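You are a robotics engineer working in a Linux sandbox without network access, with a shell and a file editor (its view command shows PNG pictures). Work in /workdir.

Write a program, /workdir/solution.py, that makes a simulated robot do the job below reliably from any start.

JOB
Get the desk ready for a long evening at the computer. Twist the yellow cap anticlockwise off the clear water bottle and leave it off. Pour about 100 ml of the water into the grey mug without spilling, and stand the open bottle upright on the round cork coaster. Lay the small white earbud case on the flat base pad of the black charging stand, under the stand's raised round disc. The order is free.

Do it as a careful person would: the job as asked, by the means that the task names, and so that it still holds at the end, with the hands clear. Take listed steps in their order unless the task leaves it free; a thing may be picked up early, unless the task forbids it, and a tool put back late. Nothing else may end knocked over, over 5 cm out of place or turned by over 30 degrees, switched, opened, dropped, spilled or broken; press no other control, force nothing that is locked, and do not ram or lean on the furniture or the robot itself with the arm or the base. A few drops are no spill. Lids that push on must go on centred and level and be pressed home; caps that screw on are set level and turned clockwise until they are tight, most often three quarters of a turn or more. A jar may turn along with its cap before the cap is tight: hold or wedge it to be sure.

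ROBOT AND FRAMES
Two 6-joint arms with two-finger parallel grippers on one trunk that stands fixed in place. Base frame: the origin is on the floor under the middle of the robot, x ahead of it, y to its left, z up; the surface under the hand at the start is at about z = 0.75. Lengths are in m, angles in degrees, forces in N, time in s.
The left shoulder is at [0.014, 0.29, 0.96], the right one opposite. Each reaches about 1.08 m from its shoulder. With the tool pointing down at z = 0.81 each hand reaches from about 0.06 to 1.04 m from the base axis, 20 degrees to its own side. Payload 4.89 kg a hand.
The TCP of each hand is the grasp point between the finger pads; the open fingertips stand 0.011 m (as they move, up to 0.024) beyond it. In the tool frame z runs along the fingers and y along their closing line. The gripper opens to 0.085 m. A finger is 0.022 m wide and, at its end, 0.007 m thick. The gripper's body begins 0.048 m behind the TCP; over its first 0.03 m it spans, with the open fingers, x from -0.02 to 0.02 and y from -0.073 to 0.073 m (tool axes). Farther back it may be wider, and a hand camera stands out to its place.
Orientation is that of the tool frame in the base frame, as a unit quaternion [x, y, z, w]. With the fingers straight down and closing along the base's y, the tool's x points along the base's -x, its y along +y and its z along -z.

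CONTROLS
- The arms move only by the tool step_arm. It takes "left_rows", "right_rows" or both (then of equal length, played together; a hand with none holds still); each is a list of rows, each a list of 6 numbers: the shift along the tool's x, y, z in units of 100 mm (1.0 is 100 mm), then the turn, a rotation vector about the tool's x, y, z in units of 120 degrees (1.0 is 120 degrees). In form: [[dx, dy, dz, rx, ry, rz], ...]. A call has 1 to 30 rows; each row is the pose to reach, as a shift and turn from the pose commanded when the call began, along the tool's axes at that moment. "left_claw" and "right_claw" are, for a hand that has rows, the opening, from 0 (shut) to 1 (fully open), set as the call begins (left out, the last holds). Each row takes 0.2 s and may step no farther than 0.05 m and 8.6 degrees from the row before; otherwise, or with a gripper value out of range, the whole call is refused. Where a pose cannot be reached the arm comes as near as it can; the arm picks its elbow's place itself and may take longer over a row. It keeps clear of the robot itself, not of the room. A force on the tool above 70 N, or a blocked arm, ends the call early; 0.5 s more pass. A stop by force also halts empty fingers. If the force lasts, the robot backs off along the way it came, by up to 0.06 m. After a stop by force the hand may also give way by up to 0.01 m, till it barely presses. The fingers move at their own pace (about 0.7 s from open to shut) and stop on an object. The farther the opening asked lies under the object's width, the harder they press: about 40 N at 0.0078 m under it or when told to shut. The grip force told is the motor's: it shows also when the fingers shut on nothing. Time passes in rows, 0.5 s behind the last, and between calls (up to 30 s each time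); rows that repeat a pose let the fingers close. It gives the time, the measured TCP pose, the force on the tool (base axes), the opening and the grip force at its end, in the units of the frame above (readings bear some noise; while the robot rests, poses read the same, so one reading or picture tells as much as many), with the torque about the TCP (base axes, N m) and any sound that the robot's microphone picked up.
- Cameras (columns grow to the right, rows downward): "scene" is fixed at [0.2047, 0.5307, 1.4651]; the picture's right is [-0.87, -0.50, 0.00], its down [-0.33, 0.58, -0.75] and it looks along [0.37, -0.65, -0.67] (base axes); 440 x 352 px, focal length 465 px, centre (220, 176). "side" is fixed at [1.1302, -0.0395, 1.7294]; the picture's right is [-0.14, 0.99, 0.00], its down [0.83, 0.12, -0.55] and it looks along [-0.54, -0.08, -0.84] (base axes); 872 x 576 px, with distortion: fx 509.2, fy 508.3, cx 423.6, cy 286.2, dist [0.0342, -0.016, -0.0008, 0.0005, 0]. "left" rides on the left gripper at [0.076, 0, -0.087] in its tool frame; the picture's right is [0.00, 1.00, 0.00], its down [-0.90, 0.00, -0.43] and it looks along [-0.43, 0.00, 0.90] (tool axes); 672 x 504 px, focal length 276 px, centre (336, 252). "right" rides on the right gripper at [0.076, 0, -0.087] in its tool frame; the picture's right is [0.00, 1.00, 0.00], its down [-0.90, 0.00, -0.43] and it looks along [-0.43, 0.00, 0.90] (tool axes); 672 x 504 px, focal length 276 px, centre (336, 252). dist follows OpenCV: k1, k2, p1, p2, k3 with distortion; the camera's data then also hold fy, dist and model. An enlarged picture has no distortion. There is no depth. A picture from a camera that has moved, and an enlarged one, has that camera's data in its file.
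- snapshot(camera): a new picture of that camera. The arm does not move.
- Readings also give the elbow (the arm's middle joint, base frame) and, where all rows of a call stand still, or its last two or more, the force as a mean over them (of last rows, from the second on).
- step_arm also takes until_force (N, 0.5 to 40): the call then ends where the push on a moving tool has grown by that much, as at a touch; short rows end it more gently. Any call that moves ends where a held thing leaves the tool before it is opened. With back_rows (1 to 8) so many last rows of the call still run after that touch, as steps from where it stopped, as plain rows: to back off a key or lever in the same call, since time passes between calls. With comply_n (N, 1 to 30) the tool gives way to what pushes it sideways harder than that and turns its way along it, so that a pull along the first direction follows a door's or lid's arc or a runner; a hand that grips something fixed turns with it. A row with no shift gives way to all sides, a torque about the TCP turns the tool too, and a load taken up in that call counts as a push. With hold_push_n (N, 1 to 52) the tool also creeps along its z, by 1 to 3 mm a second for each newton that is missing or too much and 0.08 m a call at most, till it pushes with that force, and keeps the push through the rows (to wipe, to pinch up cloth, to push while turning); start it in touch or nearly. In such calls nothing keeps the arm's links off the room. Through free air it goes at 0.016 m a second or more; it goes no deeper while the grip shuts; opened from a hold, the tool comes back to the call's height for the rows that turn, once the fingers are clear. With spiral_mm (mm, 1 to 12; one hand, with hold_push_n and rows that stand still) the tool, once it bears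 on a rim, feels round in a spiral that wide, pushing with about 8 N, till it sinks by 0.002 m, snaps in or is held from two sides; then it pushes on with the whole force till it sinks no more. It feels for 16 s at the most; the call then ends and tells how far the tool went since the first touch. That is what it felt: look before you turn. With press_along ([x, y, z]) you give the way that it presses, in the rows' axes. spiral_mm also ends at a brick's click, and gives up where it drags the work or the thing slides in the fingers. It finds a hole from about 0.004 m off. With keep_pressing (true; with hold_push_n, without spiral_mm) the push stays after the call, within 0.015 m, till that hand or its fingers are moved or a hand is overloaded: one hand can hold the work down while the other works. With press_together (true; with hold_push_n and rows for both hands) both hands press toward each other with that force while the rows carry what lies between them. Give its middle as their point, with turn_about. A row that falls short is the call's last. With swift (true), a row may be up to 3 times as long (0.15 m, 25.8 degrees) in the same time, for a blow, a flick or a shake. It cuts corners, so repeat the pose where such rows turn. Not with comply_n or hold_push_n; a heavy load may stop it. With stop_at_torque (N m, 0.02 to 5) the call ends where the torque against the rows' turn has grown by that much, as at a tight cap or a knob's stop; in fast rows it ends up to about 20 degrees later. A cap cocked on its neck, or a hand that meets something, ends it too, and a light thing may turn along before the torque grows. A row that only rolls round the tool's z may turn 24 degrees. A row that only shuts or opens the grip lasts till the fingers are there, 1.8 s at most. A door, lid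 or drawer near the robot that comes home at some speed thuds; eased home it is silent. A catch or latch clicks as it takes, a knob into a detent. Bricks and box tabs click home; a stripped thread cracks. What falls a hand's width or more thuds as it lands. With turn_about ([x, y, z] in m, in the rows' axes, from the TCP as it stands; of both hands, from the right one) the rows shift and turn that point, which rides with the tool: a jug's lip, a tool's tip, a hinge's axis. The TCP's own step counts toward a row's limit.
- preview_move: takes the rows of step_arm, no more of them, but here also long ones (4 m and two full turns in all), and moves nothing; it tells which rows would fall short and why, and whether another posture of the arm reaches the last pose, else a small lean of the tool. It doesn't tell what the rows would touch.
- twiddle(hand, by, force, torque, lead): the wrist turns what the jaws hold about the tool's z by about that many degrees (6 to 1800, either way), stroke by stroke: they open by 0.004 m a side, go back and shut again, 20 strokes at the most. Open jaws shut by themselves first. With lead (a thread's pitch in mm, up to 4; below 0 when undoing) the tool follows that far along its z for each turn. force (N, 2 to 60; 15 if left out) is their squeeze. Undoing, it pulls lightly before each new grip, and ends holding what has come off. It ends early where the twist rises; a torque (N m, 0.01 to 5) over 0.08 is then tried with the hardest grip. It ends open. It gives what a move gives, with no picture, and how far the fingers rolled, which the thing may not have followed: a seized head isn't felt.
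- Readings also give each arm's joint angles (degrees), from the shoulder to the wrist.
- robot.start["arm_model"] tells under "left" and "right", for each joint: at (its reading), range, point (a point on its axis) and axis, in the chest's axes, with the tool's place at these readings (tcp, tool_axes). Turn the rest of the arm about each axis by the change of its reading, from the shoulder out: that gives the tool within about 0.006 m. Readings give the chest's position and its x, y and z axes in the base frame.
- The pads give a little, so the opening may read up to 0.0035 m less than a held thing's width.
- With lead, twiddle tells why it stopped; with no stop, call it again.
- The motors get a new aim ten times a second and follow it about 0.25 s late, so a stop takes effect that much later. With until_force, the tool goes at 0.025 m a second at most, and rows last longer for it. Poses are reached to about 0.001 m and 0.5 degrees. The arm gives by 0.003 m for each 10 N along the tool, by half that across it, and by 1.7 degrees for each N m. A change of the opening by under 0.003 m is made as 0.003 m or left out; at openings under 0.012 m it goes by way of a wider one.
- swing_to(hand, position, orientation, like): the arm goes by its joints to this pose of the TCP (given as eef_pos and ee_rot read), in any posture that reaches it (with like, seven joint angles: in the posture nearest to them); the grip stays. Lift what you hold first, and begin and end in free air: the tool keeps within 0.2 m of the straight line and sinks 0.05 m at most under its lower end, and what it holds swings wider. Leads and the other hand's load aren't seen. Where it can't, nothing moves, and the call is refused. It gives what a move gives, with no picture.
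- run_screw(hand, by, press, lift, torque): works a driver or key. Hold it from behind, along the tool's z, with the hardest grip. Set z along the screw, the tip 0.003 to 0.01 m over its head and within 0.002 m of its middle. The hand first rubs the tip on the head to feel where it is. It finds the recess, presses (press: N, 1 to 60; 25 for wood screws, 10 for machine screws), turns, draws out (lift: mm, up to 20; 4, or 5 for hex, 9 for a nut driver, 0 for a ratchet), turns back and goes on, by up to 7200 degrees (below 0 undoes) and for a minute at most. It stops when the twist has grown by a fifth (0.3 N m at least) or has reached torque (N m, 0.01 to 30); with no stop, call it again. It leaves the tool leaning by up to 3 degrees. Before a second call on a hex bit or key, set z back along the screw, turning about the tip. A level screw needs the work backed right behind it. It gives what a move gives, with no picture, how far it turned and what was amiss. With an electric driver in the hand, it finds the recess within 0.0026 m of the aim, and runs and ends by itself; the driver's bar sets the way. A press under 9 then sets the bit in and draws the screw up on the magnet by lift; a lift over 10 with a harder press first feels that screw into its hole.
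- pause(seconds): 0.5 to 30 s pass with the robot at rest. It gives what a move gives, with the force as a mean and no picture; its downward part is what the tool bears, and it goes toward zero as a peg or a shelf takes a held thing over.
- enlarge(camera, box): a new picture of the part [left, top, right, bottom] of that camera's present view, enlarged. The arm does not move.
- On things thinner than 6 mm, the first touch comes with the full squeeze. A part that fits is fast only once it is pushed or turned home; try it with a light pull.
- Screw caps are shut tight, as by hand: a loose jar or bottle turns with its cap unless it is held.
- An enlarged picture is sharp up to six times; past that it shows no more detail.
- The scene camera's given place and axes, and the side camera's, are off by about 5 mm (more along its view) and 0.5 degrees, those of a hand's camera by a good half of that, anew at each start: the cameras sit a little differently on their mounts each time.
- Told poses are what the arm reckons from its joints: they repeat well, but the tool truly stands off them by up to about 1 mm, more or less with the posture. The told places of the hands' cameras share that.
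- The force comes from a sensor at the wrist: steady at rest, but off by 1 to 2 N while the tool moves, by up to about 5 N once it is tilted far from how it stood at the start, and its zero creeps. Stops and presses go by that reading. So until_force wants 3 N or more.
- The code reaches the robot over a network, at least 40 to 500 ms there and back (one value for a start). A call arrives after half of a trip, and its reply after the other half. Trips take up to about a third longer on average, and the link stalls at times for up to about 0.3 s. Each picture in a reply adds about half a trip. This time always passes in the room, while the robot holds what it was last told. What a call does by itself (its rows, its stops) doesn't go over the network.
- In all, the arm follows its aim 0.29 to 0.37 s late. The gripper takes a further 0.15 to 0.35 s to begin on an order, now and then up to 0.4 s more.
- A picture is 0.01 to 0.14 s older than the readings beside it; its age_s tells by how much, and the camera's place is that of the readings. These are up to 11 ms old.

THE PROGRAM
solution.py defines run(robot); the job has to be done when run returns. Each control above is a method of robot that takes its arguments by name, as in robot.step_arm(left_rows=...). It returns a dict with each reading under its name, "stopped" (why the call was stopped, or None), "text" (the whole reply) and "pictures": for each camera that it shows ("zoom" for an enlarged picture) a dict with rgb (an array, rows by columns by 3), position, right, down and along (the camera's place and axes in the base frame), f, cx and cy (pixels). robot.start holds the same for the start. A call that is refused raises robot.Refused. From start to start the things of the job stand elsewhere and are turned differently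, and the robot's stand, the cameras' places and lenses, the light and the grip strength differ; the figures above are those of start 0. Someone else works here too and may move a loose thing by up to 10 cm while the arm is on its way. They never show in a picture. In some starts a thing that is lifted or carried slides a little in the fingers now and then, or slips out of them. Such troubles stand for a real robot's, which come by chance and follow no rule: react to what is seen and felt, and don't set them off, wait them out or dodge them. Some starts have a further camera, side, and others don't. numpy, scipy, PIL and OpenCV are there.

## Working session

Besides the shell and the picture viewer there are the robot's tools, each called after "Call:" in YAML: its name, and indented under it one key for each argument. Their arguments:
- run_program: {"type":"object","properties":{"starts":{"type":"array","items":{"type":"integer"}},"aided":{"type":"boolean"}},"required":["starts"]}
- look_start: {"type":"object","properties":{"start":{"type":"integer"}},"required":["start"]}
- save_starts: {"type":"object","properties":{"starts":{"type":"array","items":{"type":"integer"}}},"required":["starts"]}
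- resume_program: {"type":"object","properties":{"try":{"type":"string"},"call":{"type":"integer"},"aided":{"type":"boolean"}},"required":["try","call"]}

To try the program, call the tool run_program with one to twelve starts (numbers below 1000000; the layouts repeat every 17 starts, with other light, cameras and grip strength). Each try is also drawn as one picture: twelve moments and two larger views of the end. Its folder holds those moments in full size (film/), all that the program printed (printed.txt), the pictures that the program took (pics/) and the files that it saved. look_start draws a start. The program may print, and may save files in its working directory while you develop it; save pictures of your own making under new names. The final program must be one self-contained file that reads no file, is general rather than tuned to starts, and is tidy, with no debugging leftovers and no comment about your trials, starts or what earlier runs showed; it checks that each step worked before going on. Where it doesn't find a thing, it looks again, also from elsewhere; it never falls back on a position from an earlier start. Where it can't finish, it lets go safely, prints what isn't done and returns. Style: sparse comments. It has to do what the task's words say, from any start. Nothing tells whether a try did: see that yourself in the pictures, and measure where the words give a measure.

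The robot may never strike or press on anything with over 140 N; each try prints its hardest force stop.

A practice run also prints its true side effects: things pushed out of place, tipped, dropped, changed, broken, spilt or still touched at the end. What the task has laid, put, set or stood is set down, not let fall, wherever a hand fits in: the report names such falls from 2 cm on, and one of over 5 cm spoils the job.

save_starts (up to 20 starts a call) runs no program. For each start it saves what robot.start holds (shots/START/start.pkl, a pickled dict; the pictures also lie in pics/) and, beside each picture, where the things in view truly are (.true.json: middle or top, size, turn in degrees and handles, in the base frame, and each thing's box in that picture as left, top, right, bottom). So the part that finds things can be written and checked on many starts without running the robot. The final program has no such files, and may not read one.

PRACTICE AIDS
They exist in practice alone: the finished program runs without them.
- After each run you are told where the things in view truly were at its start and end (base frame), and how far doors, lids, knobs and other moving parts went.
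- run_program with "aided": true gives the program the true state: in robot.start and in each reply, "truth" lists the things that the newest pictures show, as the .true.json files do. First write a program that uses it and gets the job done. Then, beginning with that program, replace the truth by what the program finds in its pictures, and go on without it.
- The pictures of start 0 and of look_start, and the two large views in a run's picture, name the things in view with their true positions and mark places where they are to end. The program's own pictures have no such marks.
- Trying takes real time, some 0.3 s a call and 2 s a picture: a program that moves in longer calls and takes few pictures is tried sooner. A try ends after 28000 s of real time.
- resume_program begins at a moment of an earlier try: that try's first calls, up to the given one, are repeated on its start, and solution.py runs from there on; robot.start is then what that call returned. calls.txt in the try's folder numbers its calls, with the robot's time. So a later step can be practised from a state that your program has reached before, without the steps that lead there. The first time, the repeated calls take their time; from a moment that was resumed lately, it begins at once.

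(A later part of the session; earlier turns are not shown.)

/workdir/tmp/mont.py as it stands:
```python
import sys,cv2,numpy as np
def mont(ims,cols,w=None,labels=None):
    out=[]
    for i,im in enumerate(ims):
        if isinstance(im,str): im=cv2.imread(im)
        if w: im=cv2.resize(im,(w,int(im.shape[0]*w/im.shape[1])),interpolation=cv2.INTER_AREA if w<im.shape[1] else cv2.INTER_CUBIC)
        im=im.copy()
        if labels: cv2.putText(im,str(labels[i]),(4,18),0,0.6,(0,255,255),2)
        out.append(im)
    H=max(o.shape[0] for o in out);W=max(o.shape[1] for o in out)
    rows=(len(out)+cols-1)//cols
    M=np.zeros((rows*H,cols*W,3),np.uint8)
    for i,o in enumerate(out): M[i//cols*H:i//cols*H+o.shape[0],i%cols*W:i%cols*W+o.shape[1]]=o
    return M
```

View /workdir/tmp/a.png

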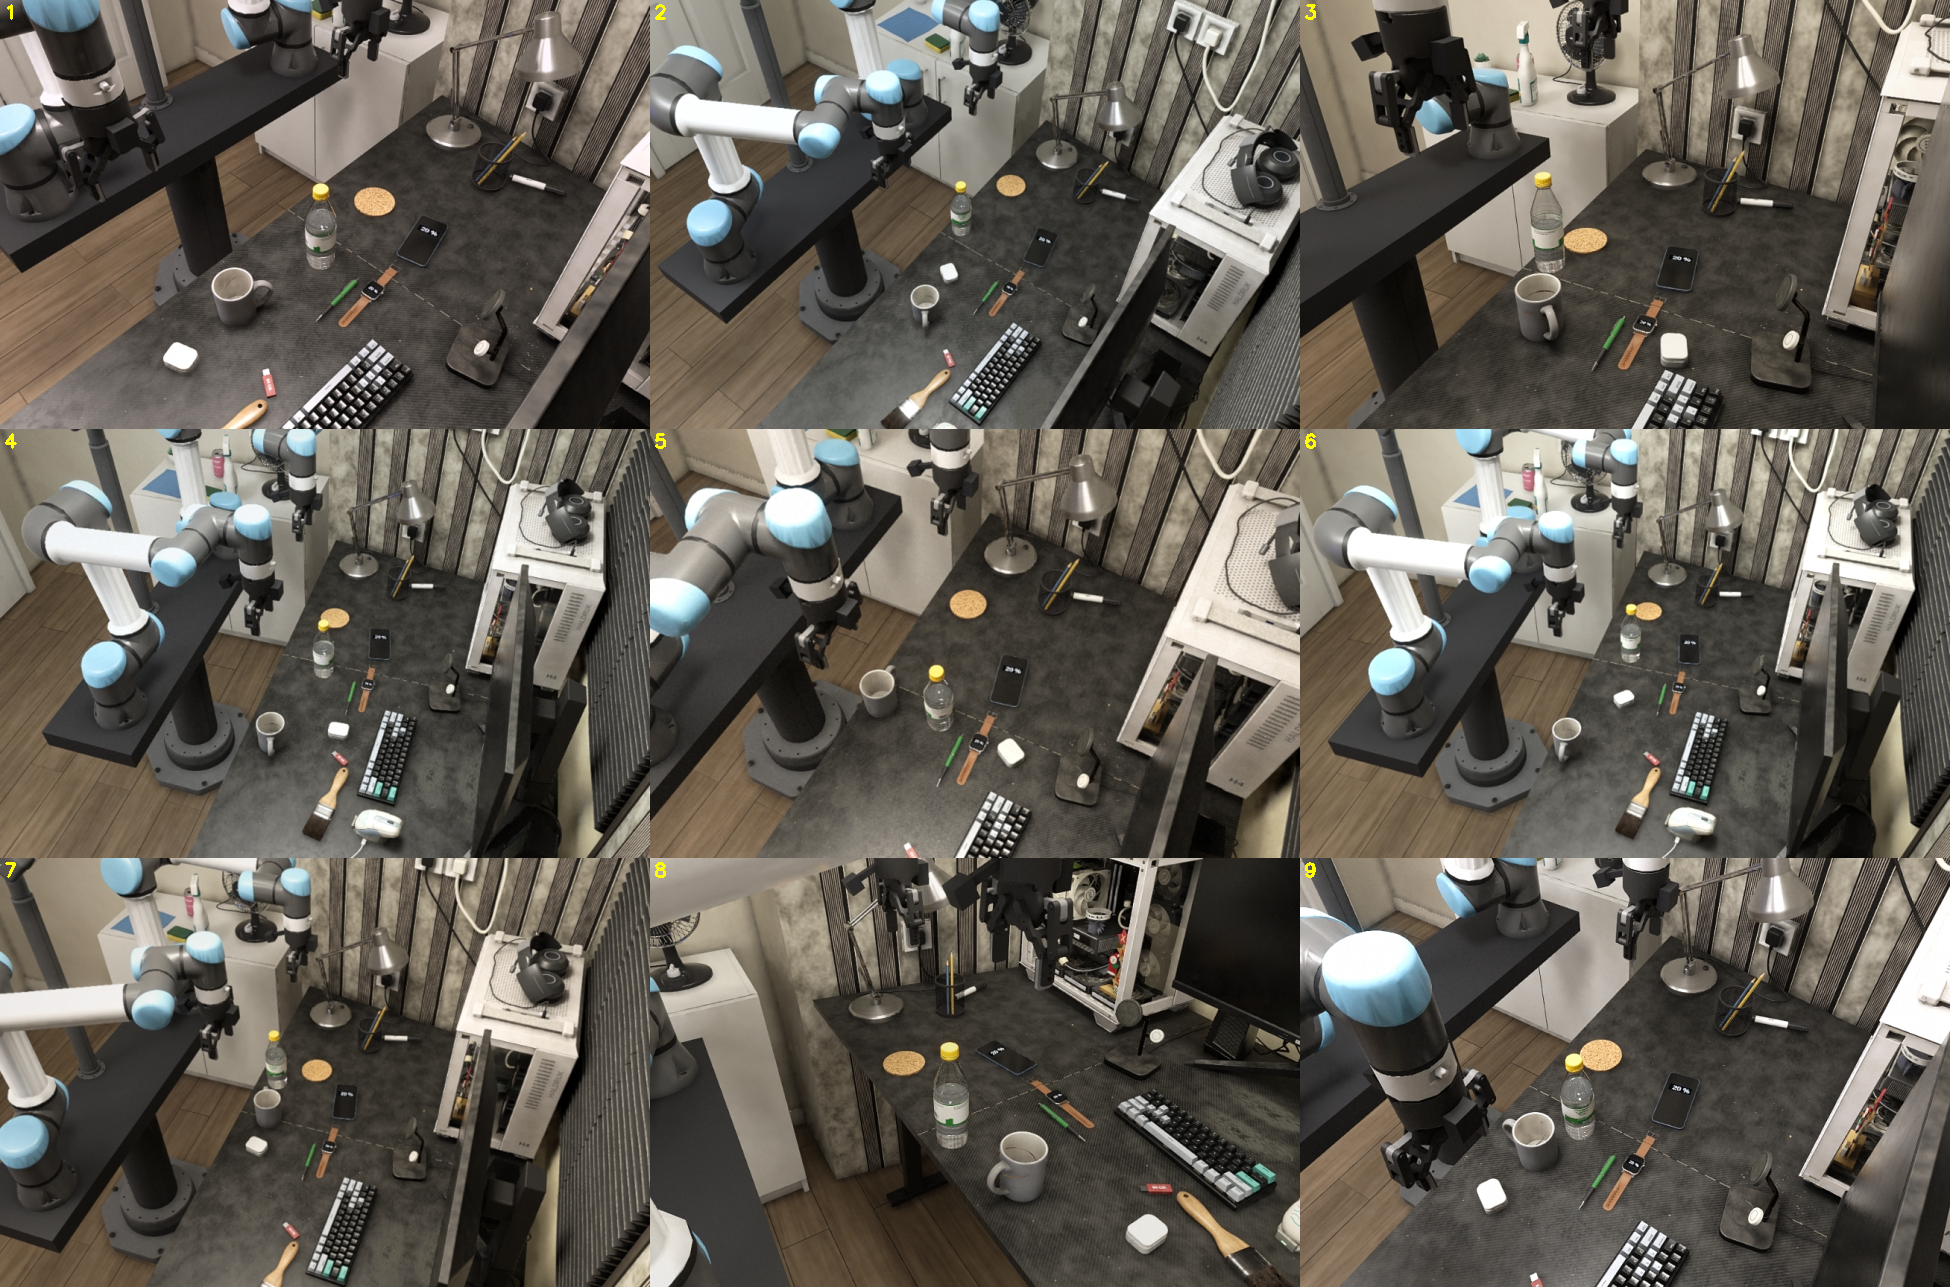

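View /workdir/tmp/b.png

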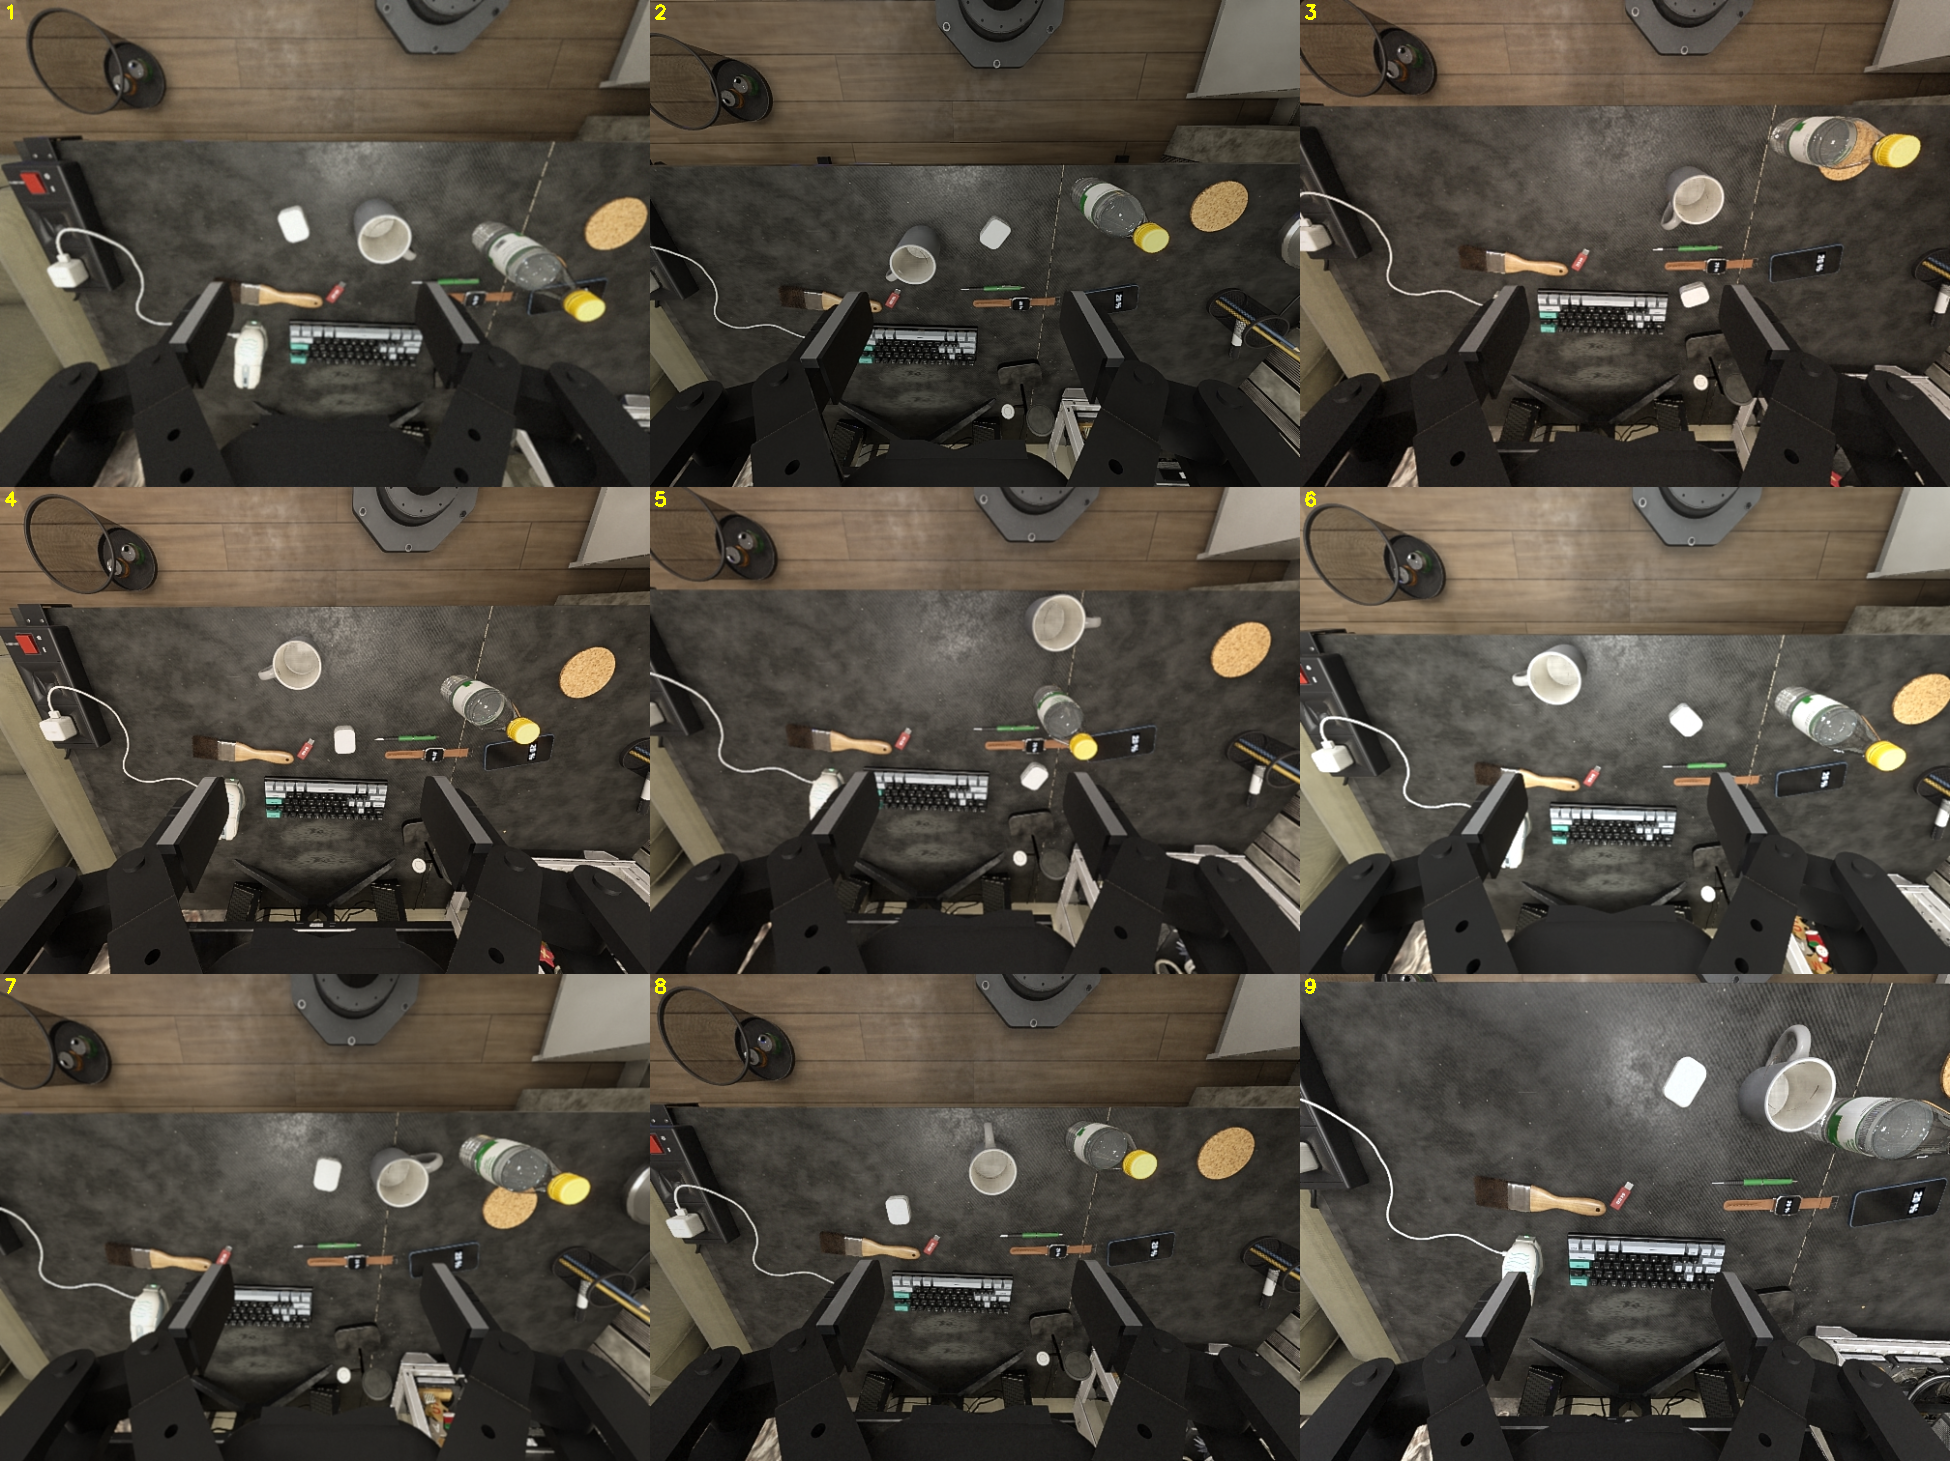

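View /workdir/tmp/c.png

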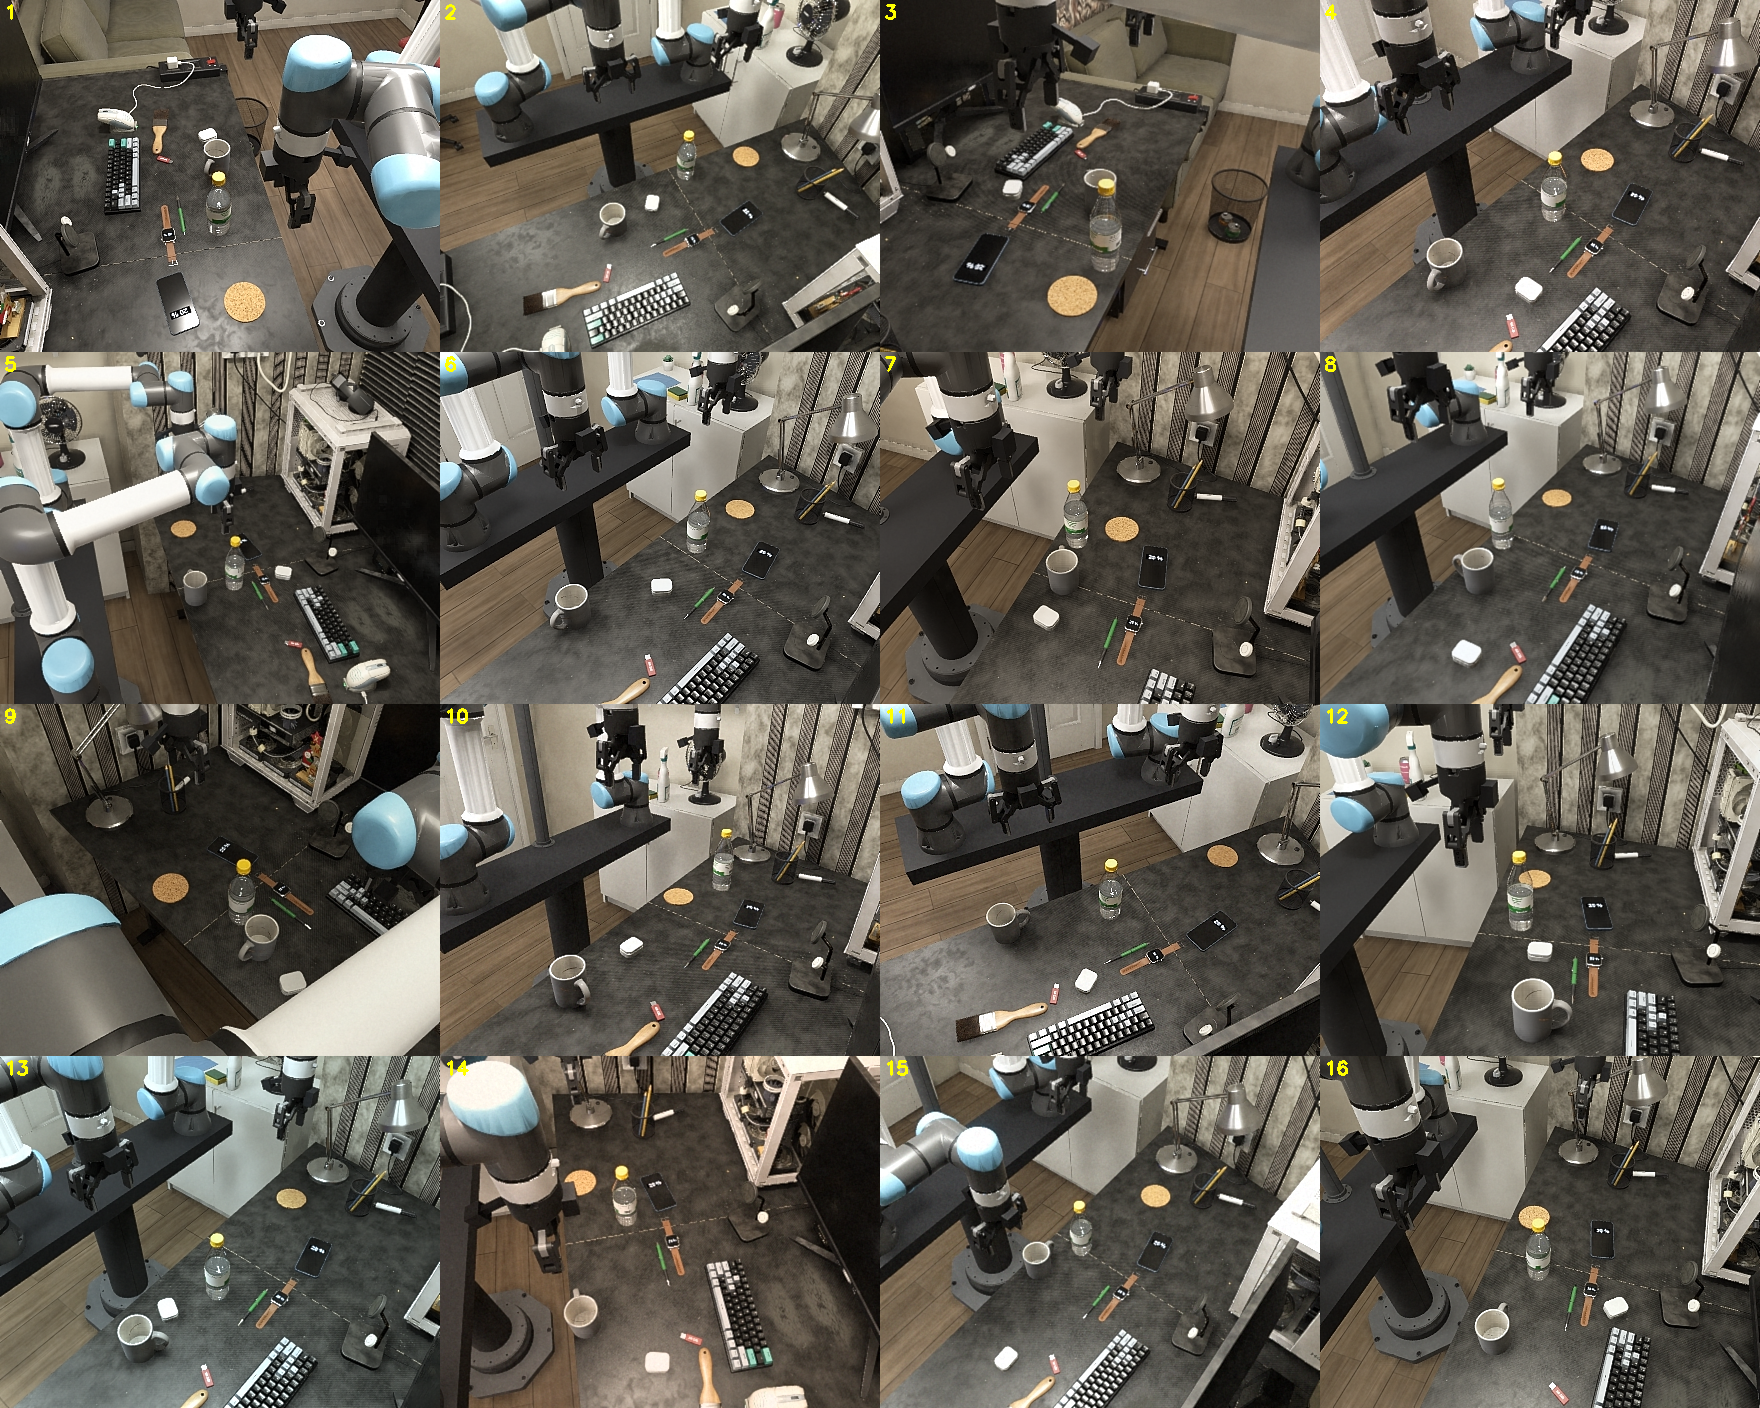

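```bash
mkdir -p /workdir/dev && cd /workdir/dev && cat > core0.py <<'E'
import math, json, pickle
import numpy as np, cv2
from scipy.spatial.transform import Rotation as Rot

UP = np.array([0., 0., 1.])
def unit(v):
    v = np.asarray(v, float); return v / np.linalg.norm(v)
def rot(axis, deg):
    return Rot.from_rotvec(unit(axis) * math.radians(deg)).as_matrix()
def heading(deg):
    return np.array([math.cos(math.radians(deg)), math.sin(math.radians(deg)), 0.])
def aim(yaw, dip, roll=0.):
    """tool z towards compass direction yaw, dip below level; camera on top at roll 0"""
    z = heading(yaw) * math.cos(math.radians(dip)) - UP * math.sin(math.radians(dip))
    y = heading(yaw - 90)
    return np.column_stack([np.cross(y, z), y, z]) @ rot(UP, roll)

L1, L2, OFF, L4, L5 = 0.425, 0.392, 0.134, 0.1, 0.242
MIR = np.diag([1., -1., 1.])
BASE = np.array([0.06, -0.42, 0.96])
LIM = np.array([[-170, 170], [-95, 112], [2, 164], [-66, 273], [-170, 170], [-175, 175]], float)
def fk(hand, q):
    a, b, c, d, e, f = np.radians(q)
    u = np.array([math.cos(a), math.sin(a), 0]); n = np.array([-u[1], u[0], 0])
    el = BASE + L1 * (u * math.sin(b) + UP * math.cos(b))
    w1 = el + L2 * (u * math.sin(b + c) + UP * math.cos(b + c))
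    ph = b + c - d
    w = u * math.cos(ph) - UP * math.sin(ph)
    d0 = -UP * math.cos(ph) - u * math.sin(ph)
    z = d0 * math.sin(e) + n * math.cos(e)
    x0 = -w; y0 = np.cross(z, x0)
    x = x0 * math.cos(f) + y0 * math.sin(f)
    w2 = w1 + OFF * n; w3 = w2 + L4 * w
    p = w3 + L5 * z
    R = np.column_stack([x, np.cross(z, x), z])
    pts = np.array([BASE + 0.138 * n, el + 0.138 * n, el, w1, w2, w3])
    if hand == 'left':
        return MIR @ p, MIR @ R @ MIR, pts @ MIR
    return p, R, pts
def ik(hand, p, R, flip):
    """flip=+1: wrist as at the start; -1: wrist turned over"""
    if hand == 'left': p, R = MIR @ p, MIR @ R @ MIR
    z = R[:, 2]; c = p - L5 * z - BASE
    r = math.hypot(c[0], c[1])
    if r <= OFF: return None
    a = math.atan2(c[1], c[0]) - math.asin(OFF / r)
    u = np.array([math.cos(a), math.sin(a), 0]); n = np.array([-u[1], u[0], 0])
    e = flip * math.acos(np.clip(z @ n, -1, 1))
    if abs(math.sin(e)) < 1e-3: return None
    d0 = (z - n * math.cos(e)) / math.sin(e)
    ph = math.atan2(-d0 @ u, -d0[2])
    w = u * math.cos(ph) - UP * math.sin(ph)
    w1 = c - L4 * w
    X, Z = w1 @ u, w1[2]
    k = (X * X + Z * Z - L1 * L1 - L2 * L2) / (2 * L1 * L2)
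    if abs(k) > 1: return None
    cc = math.acos(k)
    b = math.atan2(X, Z) - math.atan2(L2 * math.sin(cc), L1 + L2 * k)
    x0 = -w; y0 = np.cross(z, x0)
    f = math.atan2(R[:, 0] @ y0, R[:, 0] @ x0)
    q = np.degrees([a, b, cc, b + cc - ph, e, f])
    q[3] = (q[3] + 76) % 360 - 76
    return q

def six(j): return np.array([j[0], j[1], j[3], j[4], j[5], j[6]], float)
def seven(q): return [float(v) for v in (q[0], q[1], 0, q[2], q[3], q[4], q[5])]

class Bot:
    def __init__(s, robot):
        s.r = robot; s.last = robot.start; s.state = dict(robot.start); s.n = 0
    def take(s, rep, show=False):
        s.last = rep; s.state.update(rep)
        if show: print(rep['text'])
        elif rep.get('stopped'): print('STOPPED', rep['stopped'])
        return rep
    def pose(s, h):
        return np.array(s.state[h + '_eef_pos'], float), Rot.from_quat(s.state[h + '_ee_rot']).as_matrix()
    def q(s, h): return six(s.state[h + '_joint angles'])
    def rows(s, h, poses):
        p0, R0 = s.pose(h)
        return [[float(v) for v in np.r_[R0.T @ (p - p0) * 10, Rot.from_matrix(R0.T @ R).as_rotvec(degrees=True) / 120]] for p, R in poses]
    def line(s, p0, R0, p1, R1, step=0.04, turn=7.5):
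        rv = Rot.from_matrix(R0.T @ R1).as_rotvec()
        n = max(1, math.ceil(np.linalg.norm(p1 - p0) / step), math.ceil(math.degrees(np.linalg.norm(rv)) / turn))
        return [(p0 + (p1 - p0) * i / n, R0 @ Rot.from_rotvec(rv * i / n).as_matrix()) for i in range(1, n + 1)]
    def path(s, h, poses, claw=None, show=False, **kw):
        for i in range(0, len(poses), 29):
            part = poses[i:i + 29]
            a = {h + '_rows': s.rows(h, part + part[-1:])}
            if claw is not None: a[h + '_claw'] = claw
            rep = s.take(s.r.step_arm(**a, **kw), show)
            if rep['stopped']: break
        return rep
    def move(s, h, p, R=None, step=0.04, turn=7.5, **kw):
        p0, R0 = s.pose(h)
        return s.path(h, s.line(p0, R0, np.asarray(p, float), R0 if R is None else R, step, turn), **kw)
    def claw(s, h, c, show=False, n=1):
        return s.take(s.r.step_arm(**{h + '_rows': [[0.] * 6] * n, h + '_claw': c}), show)
    def swing(s, h, p, R, flip=1, show=False):
        q = ik(h, np.asarray(p, float), R, flip)
        print('swing', h, np.round(p, 3), None if q is None else q.round(0))
        return s.take(s.r.swing_to(hand=h, position=[float(v) for v in p], orientation=[float(v) for v in Rot.from_matrix(R).as_quat()], like=seven(q)), show)
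    def snap(s, cam):
        return s.take(s.r.snapshot(camera=cam))['pictures'][cam]
    def zoom(s, cam, box):
        return s.take(s.r.enlarge(camera=cam, box=[int(v) for v in box]))['pictures']['zoom']
def truth(rep, name, top=False):
    for t in rep['truth']['things'] if isinstance(rep['truth'], dict) else rep['truth']:
        if t['name'] == name and ('top' in t) == top: return t
CAM = np.array([0.076, 0, -0.087])
def look_pose(eye, at, roll=0):
    d = unit(np.asarray(at, float) - eye)
    yaw = math.degrees(math.atan2(d[1], d[0])); dip = math.degrees(math.asin(-d[2]))
    R = aim(yaw, dip - 25.6)
    return np.asarray(eye) - R @ CAM, R
E
python3 - <<'E'
import sys; sys.path.insert(0,'/workdir/dev')
from core0 import *
for i in range(3):
    s=pickle.load(open(f'/workdir/shots/{i}/start.pkl','rb'))
    for h in ('left','right'):
        q=six(s[h+'_joint angles']); p,R,pts=fk(h,q)
        print(h,q,p.round(4),s[h+'_eef_pos'],Rot.from_matrix(R).as_quat().round(3), ik(h,p,R,1).round(1), ik(h,p,R,-1).round(1))
print(aim(0,90).round(2)); print(aim(0,0).round(2))
for h,p,R in [('left',[.49,-.046,.84],aim(-30,0)),('left',[.49,-.046,.84],aim(-30,0,-100)),('left',[.49,-.046,.84],aim(-30,0,100)),('right',[.95,-.07,.79],aim(11,45)),('right',[.95,-.07,.79],aim(11,45,180)),('right',[.7,-.07,1.0],aim(11,20))]:
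    for f in (1,-1):
        q=ik(h,np.array(p),R,f); print(h,p,f,None if q is None else q.round(0))
E
```

```text
left [19.2 -3.4 85.7 82.4 90.  19.3] [0.4538 0.141  1.1949] [0.4538, 0.1408, 1.1944] [-0.001  1.    -0.     0.001] [19.2 -3.4 85.7 82.4 90.  19.3] [  19.2   25.4   50.8  256.3  -90.  -160.7]
right [ -2.7 -11.1  91.   80.   90.   -2.7] [ 0.4704 -0.3052  1.204 ] [0.4705, -0.3051, 1.2034] [-0.     1.    -0.     0.001] [ -2.7 -11.1  91.   80.   90.   -2.7] [ -2.7  16.4  62.1 258.6 -90.  177.3]
left [18.6  9.4 84.1 93.5 90.  18.6] [0.5487 0.1142 1.1134] [0.5487, 0.1139, 1.1134] [-0.  1. -0. -0.] [18.6  9.4 84.1 93.5 90.  18.6] [  18.6   40.4   39.1  259.5  -90.  -161.4]
right [-14.3  -8.5 101.3  92.9  90.1 -14.3] [ 0.5088 -0.3966  1.1194] [0.5089, -0.3967, 1.1195] [ 0.     1.    -0.001  0.001] [-14.3  -8.5 101.3  92.9  90.1 -14.3] [-14.3  18.8  71.4 270.2 -90.1 165.7]
left [ 4.6 -4.9 89.2 84.3 90.2  4.5] [0.5016 0.2509 1.1804] [0.5018, 0.2507, 1.1811] [0.001 1.    0.002 0.   ] [ 4.6 -4.9 89.2 84.3 90.2  4.5] [   4.6   23.4   56.   259.4  -90.2 -175.5]
right [24.1  1.7 85.8 87.5 90.  24.1] [ 0.4656 -0.0918  1.1599] [0.4655, -0.0916, 1.1601] [-0.  1.  0.  0.] [24.1  1.7 85.8 87.5 90.  24.1] [  24.1   31.2   47.3  258.5  -90.  -155.9]
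[[ 1.  0.  0.]
 [ 0. -1.  0.]
 [ 0.  0. -1.]]
[[ 0.  0.  1.]
 [ 0. -1.  0.]
 [ 1.  0.  0.]]
left [0.49, -0.046, 0.84] 1 [  38.   66.  114.  270.   98. -180.]
left [0.49, -0.046, 0.84] -1 [ 38.  35. 124.  69. -98.  -0.]
left [0.49, -0.046, 0.84] 1 [ 38.  66. 114. 270.  98. -80.]
left [0.49, -0.046, 0.84] -1 [ 38.  35. 124.  69. -98. 100.]
left [0.49, -0.046, 0.84] 1 [ 38.  66. 114. 270.  98.  80.]
left [0.49, -0.046, 0.84] -1 [  38.   35.  124.   69.  -98. -100.]
right [0.95, -0.07, 0.79] 1 [  14.   67.   59.  172.   92. -178.]
right [0.95, -0.07, 0.79] -1 None
right [0.95, -0.07, 0.79] 1 [ 14.  67.  59. 172.  92.   2.]
right [0.95, -0.07, 0.79] -1 None
right [0.7, -0.07, 1.0] 1 [  21.   34.  111.  215.  100. -176.]
right [0.7, -0.07, 1.0] -1 [  21.   25.   90.    5. -100.    4.]
```

```bash
cd /workdir/dev && cat >> core0.py <<'E'
def look_under(eye, at):
    d = unit(np.asarray(at, float) - eye)
    yaw = math.degrees(math.atan2(d[1], d[0])); dip = math.degrees(math.asin(-d[2]))
    R = aim(yaw, dip + 25.6, 180)
    return np.asarray(eye) - R @ CAM, R
def proj(pic, P):
    d = np.asarray(P, float) - pic['position']
    z = d @ pic['along']
    return np.stack([pic['cx'] + pic['f'] * (d @ pic['right']) / z, pic['cy'] + pic['f'] * (d @ pic['down']) / z], -1)
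def zoom_at(b, cam, P, half):
    pic = b.snap(cam); u = proj(pic, P); H, W = pic['rgb'].shape[:2]
    h = half * pic['f'] / ((np.asarray(P) - pic['position']) @ pic['along'])
    return b.zoom(cam, [max(0, u[0] - h), max(0, u[1] - h), min(W, u[0] + h), min(H, u[1] + h)])
E
cat > e1.py <<'E'
def run(robot):
    b = Bot(robot)
    print(type(robot.start['truth']), robot.start['truth'])
    pad = np.array([0.997, -0.074, 0.767]); c = pad + [0.02, 0, 0.06]
    print(b.take(robot.pause(seconds=1))['text'])
    for k, eye in enumerate([(0.70, -0.13, 1.10), (0.72, -0.13, 0.95), (0.80, -0.32, 0.98), (0.74, 0.02, 1.12), (0.88, -0.10, 1.15)]):
        p, R = look_under(np.array(eye), c)
        if k == 1: p, R = look_under(np.array((0.76, -0.15, 0.95)), c)
        rep = b.move('right', p, R, show=(k == 0))
        print(list(rep['pictures']), rep['right_eef_pos'], p)
        z = zoom_at(b, 'right', c, 0.11)
        print(z['rgb'].shape, z['f'], z['cx'], z['cy'])
    print(b.last['text'])
    zoom_at(b, 'side', c, 0.13)
    zoom_at(b, 'scene', c, 0.13)
    zoom_at(b, 'side', [0.634, -0.092, 0.856], 0.13)
    zoom_at(b, 'side', [0.612, -0.293, 0.797], 0.08)
    zoom_at(b, 'side', [0.608, -0.451, 0.758], 0.06)
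    print(b.take(robot.pause(seconds=2))['text'])
    print(b.last)
E
cat core0.py e1.py > ../solution.py
```

```text
(no output)
```

Call:
run_program:
  starts: [1]
  aided: true

```text
start 1: the program ran to its end; ended at 19 s after 27 calls; force stops 0; side effects: none; picture: runs/002_start1/film.png
truly, at the start (base frame, m): water bottle middle [0.634, -0.092, 0.856], turned -153.0 degrees; mug middle [0.612, -0.293, 0.797], turned 54.0 degrees; coaster top [0.611, 0.133, 0.756], turned -152.0 degrees; earbud case middle [0.608, -0.451, 0.758], turned 18.0 degrees; charging stand base pad top [0.997, -0.074, 0.767], turned -79.0 degrees; lid middle [0.634, -0.092, 0.96], turned -153.0 degrees; earbud case lid middle [0.608, -0.451, 0.771], turned to -0.0 degrees (shut 0.0, open 105.0); coaster middle [0.611, 0.133, 0.753], turned -152.0 degrees; blue phone middle [0.772, 0.105, 0.754], turned 11.0 degrees; red usb stick middle [0.765, -0.376, 0.754], turned 45.0 degrees; buckle watch strap middle [0.773, -0.032, 0.752], turned to 0.9 degrees (shut -20.0, open 75.0)
truly, at the end (base frame, m): water bottle middle [0.634, -0.092, 0.856], turned -153.0 degrees; mug middle [0.612, -0.293, 0.797], turned 54.0 degrees; coaster top [0.611, 0.133, 0.756], turned -152.0 degrees; earbud case middle [0.608, -0.451, 0.758], turned 18.0 degrees; charging stand base pad top [0.997, -0.074, 0.767], turned -79.0 degrees; phone charging disc middle [0.997, -0.045, 0.881], turned to -0.0 degrees (shut 0.0, open 73.0); lid middle [0.634, -0.092, 0.96], turned -153.0 degrees; computer front glass middle [1.171, 0.035, 0.992], slid to 0.0 (shut 0.0, open 0.0); smart watch middle [0.775, -0.085, 0.755], turned 2.0 degrees; buckle watch strap middle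 [0.773, -0.032, 0.752], turned to 0.9 degrees (shut -20.0, open 75.0); control key middle [0.859, -0.198, 0.776], slid to -0.0 (shut 0.0, open 0.004); charging stand middle [1.011, -0.072, 0.817], turned -79.0 degrees; escape key middle [0.935, -0.199, 0.779], slid to -0.0 (shut 0.0, open 0.004); caps lock key middle [0.897, -0.204, 0.777], slid to -0.0 (shut 0.0, open 0.004); tab key middle [0.916, -0.203, 0.778], slid to -0.0 (shut 0.0, open 0.004); shift key middle [0.877, -0.208, 0.776], slid to -0.0 (shut 0.0, open 0.004)
truly, parts that move: earbud case lid turns from 0 (shut) to 105 (open) degrees: -0 at the start, -0 to -0 on the way, -0 at the end; buckle watch strap turns from -20 (shut) to 75 (open) degrees: 0.9 at the start, 0.9 to 0.9 on the way, 0.9 at the end; phone charging disc turns from 0 (shut) to 73 (open) degrees: -0 at the start, -0 to -0 on the way, -0 at the end; control key slides from 0 (shut) to 4 (open) mm: -0 at the start, -0 to -0 on the way, -0 at the end; shift key slides from 0 (shut) to 4 (open) mm: -0 at the start, -0 to -0 on the way, -0 at the end; system key slides from 0 (shut) to 4 (open) mm: -0 at the start, -0 to -0 on the way, -0 at the end; long watch strap turns from -20 (shut) to 75 (open) degrees: 0.8 at the start, 0.8 to 0.8 on the way, 0.8 at the end; caps lock key slides from 0 (shut) to 4 (open) mm: -0 at the start, -0 to -0 on the way, -0 at the end
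.856], 'size': [0.064, 0.064, 0.213], 'yaw': -153.0, 'tilt': 0, 'foot_top_z': [0.75, 0.963]}, {'name': 'mug', 'centre': [0.612, -0.293, 0.797], 'size': [0.116, 0.078, 0.095], 'yaw': 54.0, 'tilt': 0, 'foot_top_z': [0.75, 0.845], 'handles': [[0.643, -0.25, 0.805]]}, {'name': 'coaster', 'top': [0.611, 0.133, 0.756], 'size': [0.08, 0.08], 'yaw': -152.0}, {'name': 'earbud case', 'centre': [0.608, -0.451, 0.758], 'size': [0.058, 0.044, 0.016], 'yaw': 18.0, 'tilt': 0, 'foot_top_z': [0.75, 0.766]}, {'name': 'charging stand base pad', 'top': [0.997, -0.074, 0.767], 'size': [0.07, 0.056], 'yaw': -79.0}, {'name': 'phone charging disc', 'centre': [0.997, -0.045, 0.881], 'handles': [[0.991, -0.016, 0.881]], 'moves': 'turns', 'axis': [-0.19, 0.98, 0.0], 'pivot': [1.008, -0.043, 0.878], 'now': -0.0, 'shut_open': [0.0, 73.0]}, {'name': 'lid', 'centre': [0.634, -0.092, 0.96], 'size': [0.032, 0.032, 0.013], 'yaw': -153.0, 'tilt': 0, 'foot_top_z': [0.953, 0.966]}, {'name': 'computer front glass', 'centre': [1.171, 0.035, 0.992], 'moves': 'slides', 'axis': [-0.05, -1.0, 0.0], 'now': 0.0, 'shut_open': [0.0, 0.0]}, {'name': 'smart watch', 'centre': [0.775, -0.085, 0.755], 'size': [0.037, 0.043, 0.01], 'yaw': 2.0, 'tilt': 0, 'foot_top_z': [0.75, 0.76]}, {'name': 'buckle watch strap', 'centre': [0.773, -0.032, 0.752], 'moves': 'turns', 'axis': [-1.0, -0.03, 0.0], 'pivot': [0.774, -0.062, 0.752], 'now': 0.9, 'shut_open': [-20.0, 75.0]}, {'name': 'control key', 'centre': [0.859, -0.198, 0.776], 'handles': [[0.858, -0.198, 0.781]], 'moves': 'slides', 'axis': [0.0, 0.0, -1.0], 'now': -0.0, 'shut_open': [0.0, 0.004]}, {'name': 'charging stand', 'centre': [1.011, -0.072, 0.817], 'size': [0.113, 0.094, 0.134], 'yaw': -79.0, 'tilt': 0, 'foot_top_z': [0.75, 0.884]}, {'name': 'escape key', 'centre': [0.935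, -0.199, 0.779], 'handles': [[0.935, -0.199, 0.785]], 'moves': 'slides', 'axis': [0.0, 0.0, -1.0], 'now': -0.0, 'shut_open': [0.0, 0.004]}, {'name': 'caps lock key', 'centre': [0.897, -0.204, 0.777], 'handles': [[0.896, -0.204, 0.782]], 'moves': 'slides', 'axis': [0.0, 0.0, -1.0], 'now': -0.0, 'shut_open': [0.0, 0.004]}, {'name': 'tab key', 'centre': [0.916, -0.203, 0.778], 'handles': [[0.915, -0.203, 0.783]], 'moves': 'slides', 'axis': [0.0, 0.0, -1.0], 'now': -0.0, 'shut_open': [0.0, 0.004]}, {'name': 'shift key', 'centre': [0.877, -0.208, 0.776], 'handles': [[0.877, -0.208, 0.782]], 'moves': 'slides', 'axis': [0.0, 0.0, -1.0], 'now': -0.0, 'shut_open': [0.0, 0.004]}], 'pictures': {}}
```

```bash
cd /workdir/runs/002_start1; ls . pics film; cat calls.txt; cut -c1-600 printed.txt | head -90
```

```text
.:
calls.txt
film
film.png
pics
printed.txt
solution.py

film:
00_0s.png
01_0s.png
02_5s.png
03_5s.png
04_5s.png
05_13s.png
06_13s.png
07_15s.png
08_15s.png
09_15s.png
10_19s.png
11_19s.png

pics:
000_left.json
000_left.png
000_right.json
000_right.png
000_scene.json
000_scene.png
000_side.json
000_side.png
003_right.json
003_right.png
004_zoom.json
004_zoom.png
007_right.json
007_right.png
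008_zoom.json
008_zoom.png
010_right.json
010_right.png
011_zoom.json
011_zoom.png
014_right.json
014_right.png
015_zoom.json
015_zoom.png
017_right.json
017_right.png
018_zoom.json
018_zoom.png
019_side.json
019_side.png
020_zoom.json
020_zoom.png
021_scene.json
021_scene.png
022_zoom.json
022_zoom.png
023_side.json
023_side.png
024_zoom.json
024_zoom.png
025_side.json
025_side.png
026_zoom.json
026_zoom.png
027_side.json
027_side.png
028_zoom.json
028_zoom.png
1 1.6 s pause
2 4.8 s step_arm
3 4.9 s snapshot
4 5.1 s enlarge
5 6.9 s step_arm
6 7.0 s snapshot
7 7.2 s enlarge
8 9.3 s step_arm
9 9.4 s snapshot
10 9.6 s enlarge
11 12.6 s step_arm
12 12.7 s snapshot
13 12.9 s enlarge
14 14.2 s step_arm
15 14.4 s snapshot
16 14.6 s enlarge
17 14.8 s snapshot
18 14.9 s enlarge
19 15.2 s snapshot
20 15.3 s enlarge
21 15.5 s snapshot
22 15.7 s enlarge
23 15.9 s snapshot
24 16.1 s enlarge
25 16.3 s snapshot
26 16.5 s enlarge
27 19.2 s pause
<class 'list'> [{'name': 'water bottle', 'centre': [0.634, -0.092, 0.856], 'size': [0.064, 0.064, 0.213], 'yaw': -153.0, 'tilt': 0, 'foot_top_z': [0.75, 0.963]}, {'name': 'mug', 'centre': [0.612, -0.293, 0.797], 'size': [0.116, 0.078, 0.095], 'yaw': 54.0, 'tilt': 0, 'foot_top_z': [0.75, 0.845], 'handles': [[0.643, -0.25, 0.805]]}, {'name': 'coaster', 'top': [0.611, 0.133, 0.756], 'size': [0.08, 0.08], 'yaw': -152.0}, {'name': 'earbud case', 'centre': [0.608, -0.451, 0.758], 'size': [0.058, 0.044, 0.016], 'yaw': 18.0, 'tilt': 0, 'foot_top_z': [0.75, 0.766]}, {'name': 'charging stand base pad', 
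time_s: 1.6
left_eef_pos: [0.5487, 0.114, 1.1134]
left_ee_rot: [0.0, 1.0, 0.0, 0.0]
left_contact_force: [0.2, 0.4, -0.3]
left_mean force: [-0.01, 0.3, -0.13]
left_moment: [-0.05, 0.03, 0.0]
left_width: 0.085
left_grip_force: 0.0
left_joint angles: [18.6, 9.4, 0.0, 84.1, 93.5, 90.0, 18.6]
left_elbow: [0.1231, 0.3912, 1.3789]
right_eef_pos: [0.509, -0.3966, 1.1195]
right_ee_rot: [0.0, 1.0, -0.001, 0.001]
right_contact_force: [0.3, -0.2, -0.1]
right_mean force: [-0.01, -0.09, -0.03]
right_moment: [0.02, 0.05, -0.01]
right_width: 0.085
right_grip_force: 0.0
right_joint angles: [-14.3, -8.5, 0.0, 101.3, 92.9, 90.1, -14.3]
right_elbow: [0.0012, -0.3979, 1.38]
chest position: [0.0, 0.0001, 0.9601]
chest axes: [[1.0, 0.0, 0.0], [0.0, 1.0, 0.0], [0.0, 0.0, 1.0]]
time_s: 4.8
left_eef_pos: [0.5487, 0.1142, 1.1133]
left_ee_rot: [0.0, 1.0, 0.0, 0.0]
left_contact_force: [0.0, 0.2, -0.2]
left_moment: [-0.04, 0.0, 0.0]
left_width: 0.085
left_grip_force: 0.2
left_joint angles: [18.6, 9.4, 0.0, 84.1, 93.5, 90.0, 18.6]
left_elbow: [0.1231, 0.3912, 1.3789]
right_eef_pos: [0.8035, -0.1114, 1.0508]
right_ee_rot: [-0.087, 0.974, 0.018, 0.206]
right_contact_force: [0.5, 0.6, -0.5]
right_moment: [-0.08, 0.05, -0.01]
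right_width: 0.085
right_grip_force: 0.1
right_joint angles: [13.4, 31.7, 0.0, 71.5, 127.0, 91.4, 3.0]
right_elbow: [0.276, -0.3609, 1.321]
right joints allow a turn about the tool's z of: [170.0, -170.0]
chest position: [0.0, -0.0, 0.9601]
chest axes: [[1.0, 0.0001, 0.0], [-0.0001, 1.0, 0.0001], [0.0, -0.0001, 1.0]]
[] [0.8035, -0.1114, 1.0508] [ 0.8033005  -0.11175133  1.05161619]
(504, 672, 3) 965.3 341.2 248.5
[] [0.8691, -0.1177, 0.9323] [ 0.86937984 -0.11765421  0.93170245]
(504, 672, 3) 678.0 337.2 253.2
[] [0.876, -0.2351, 0.9614] [ 0.8753787  -0.23454765  0.96100138]
(504, 672, 3) 827.4 336.0 261.0
[] [0.8349, -0.0124, 1.0615] [ 0.83520343 -0.0123073   1.06310057]
(504, 672, 3) 952.0 337.7 245.1
[] [0.8743, -0.0376, 1.0611] [ 0.9512552  -0.08647712  1.06008433]
(504, 672, 3) 885.3 361.7 244.0
3.21 times; it has an f, cx and cy of its own
time_s: 19.2
left_eef_pos: [0.5487, 0.1139, 1.1134]
left_ee_rot: [0.0, 1.0, 0.0, 0.0]
left_contact_force: [0.0, 0.4, -0.5]
left_mean force: [0.05, 0.44, -0.53]
left_moment: [-0.05, 0.01, 0.0]
left_width: 0.085
left_grip_force: 0.1
left_joint angles: [18.6, 9.4, 0.0, 84.1, 93.5, 90.0, 18.6]
left_elbow: [0.124, 0.3909, 1.3789]
right_eef_pos: [0.8739, -0.0378, 1.0608]
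right_ee_rot: [0.074, 0.992, -0.019, 0.104]
right_contact_force: [0.7, 0.6, -0.5]
right_mean force: [0.49, 0.64, -0.14]
right_moment: [-0.11, 0.1, 0.01]
right_width: 0.085
right_grip_force: 0.0
right_joint angles: [18.4, 65.8, 0.0, 2.5, 78.5, 96.6, 26.3]
right_elbow: [0.4261, -0.291, 1.1341]
chest position: [0.0, 0.0001, 0.9601]
chest axes: [[1.0, 0.0, 0.0], [0.0, 1.0, 0.0], [0.0, 0.0, 1.0]]
{'stopped': None, 'text': 'time_s: 19.2\nleft_eef_pos: [0.5487, 0.1139, 1.1134]\nleft_ee_rot: [0.0, 1.0, 0.0, 0.0]\nleft_contact_force: [0.0, 0.4, -0.5]\nleft_mean force: [0.05, 0.44, -0.53]\nleft_moment: [-0.05, 0.01, 0.0]\nleft_width: 0.085\nleft_grip_force: 0.1\nleft_joint angles: [18.6, 9.4, 0.0, 84.1, 93.5, 90.0, 18.6]\nleft_elbow: [0.124, 0.3909, 1.3789]\nright_eef_pos: [0.8739, -0.0378, 1.0608]\nright_ee_rot: [0.074, 0.992, -0.019, 0.104]\nright_contact_force: [0.7, 0.6, -0.5]\nright_mean force: [0.49, 0.64, -0.14]\nright_moment: [-0.11, 0.1, 0.01]\nright_width: 0.085\nright_grip_force:
```

```bash
cd /workdir; cat > tmp/m.py <<'E'
import sys;sys.path.insert(0,'/workdir/tmp')
from mont import *
import os
out,cols,w=sys.argv[1],int(sys.argv[2]),int(sys.argv[3])
fs=sys.argv[4:]
cv2.imwrite(out,mont(fs,cols,w,[os.path.basename(f)[:-4] for f in fs]))
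E
R=runs/002_start1/pics; python3 tmp/m.py tmp/a.png 3 660 $R/004_zoom.png $R/008_zoom.png $R/011_zoom.png $R/015_zoom.png $R/018_zoom.png $R/020_zoom.png $R/022_zoom.png $R/024_zoom.png $R/026_zoom.png
```

```text
(no output)
```

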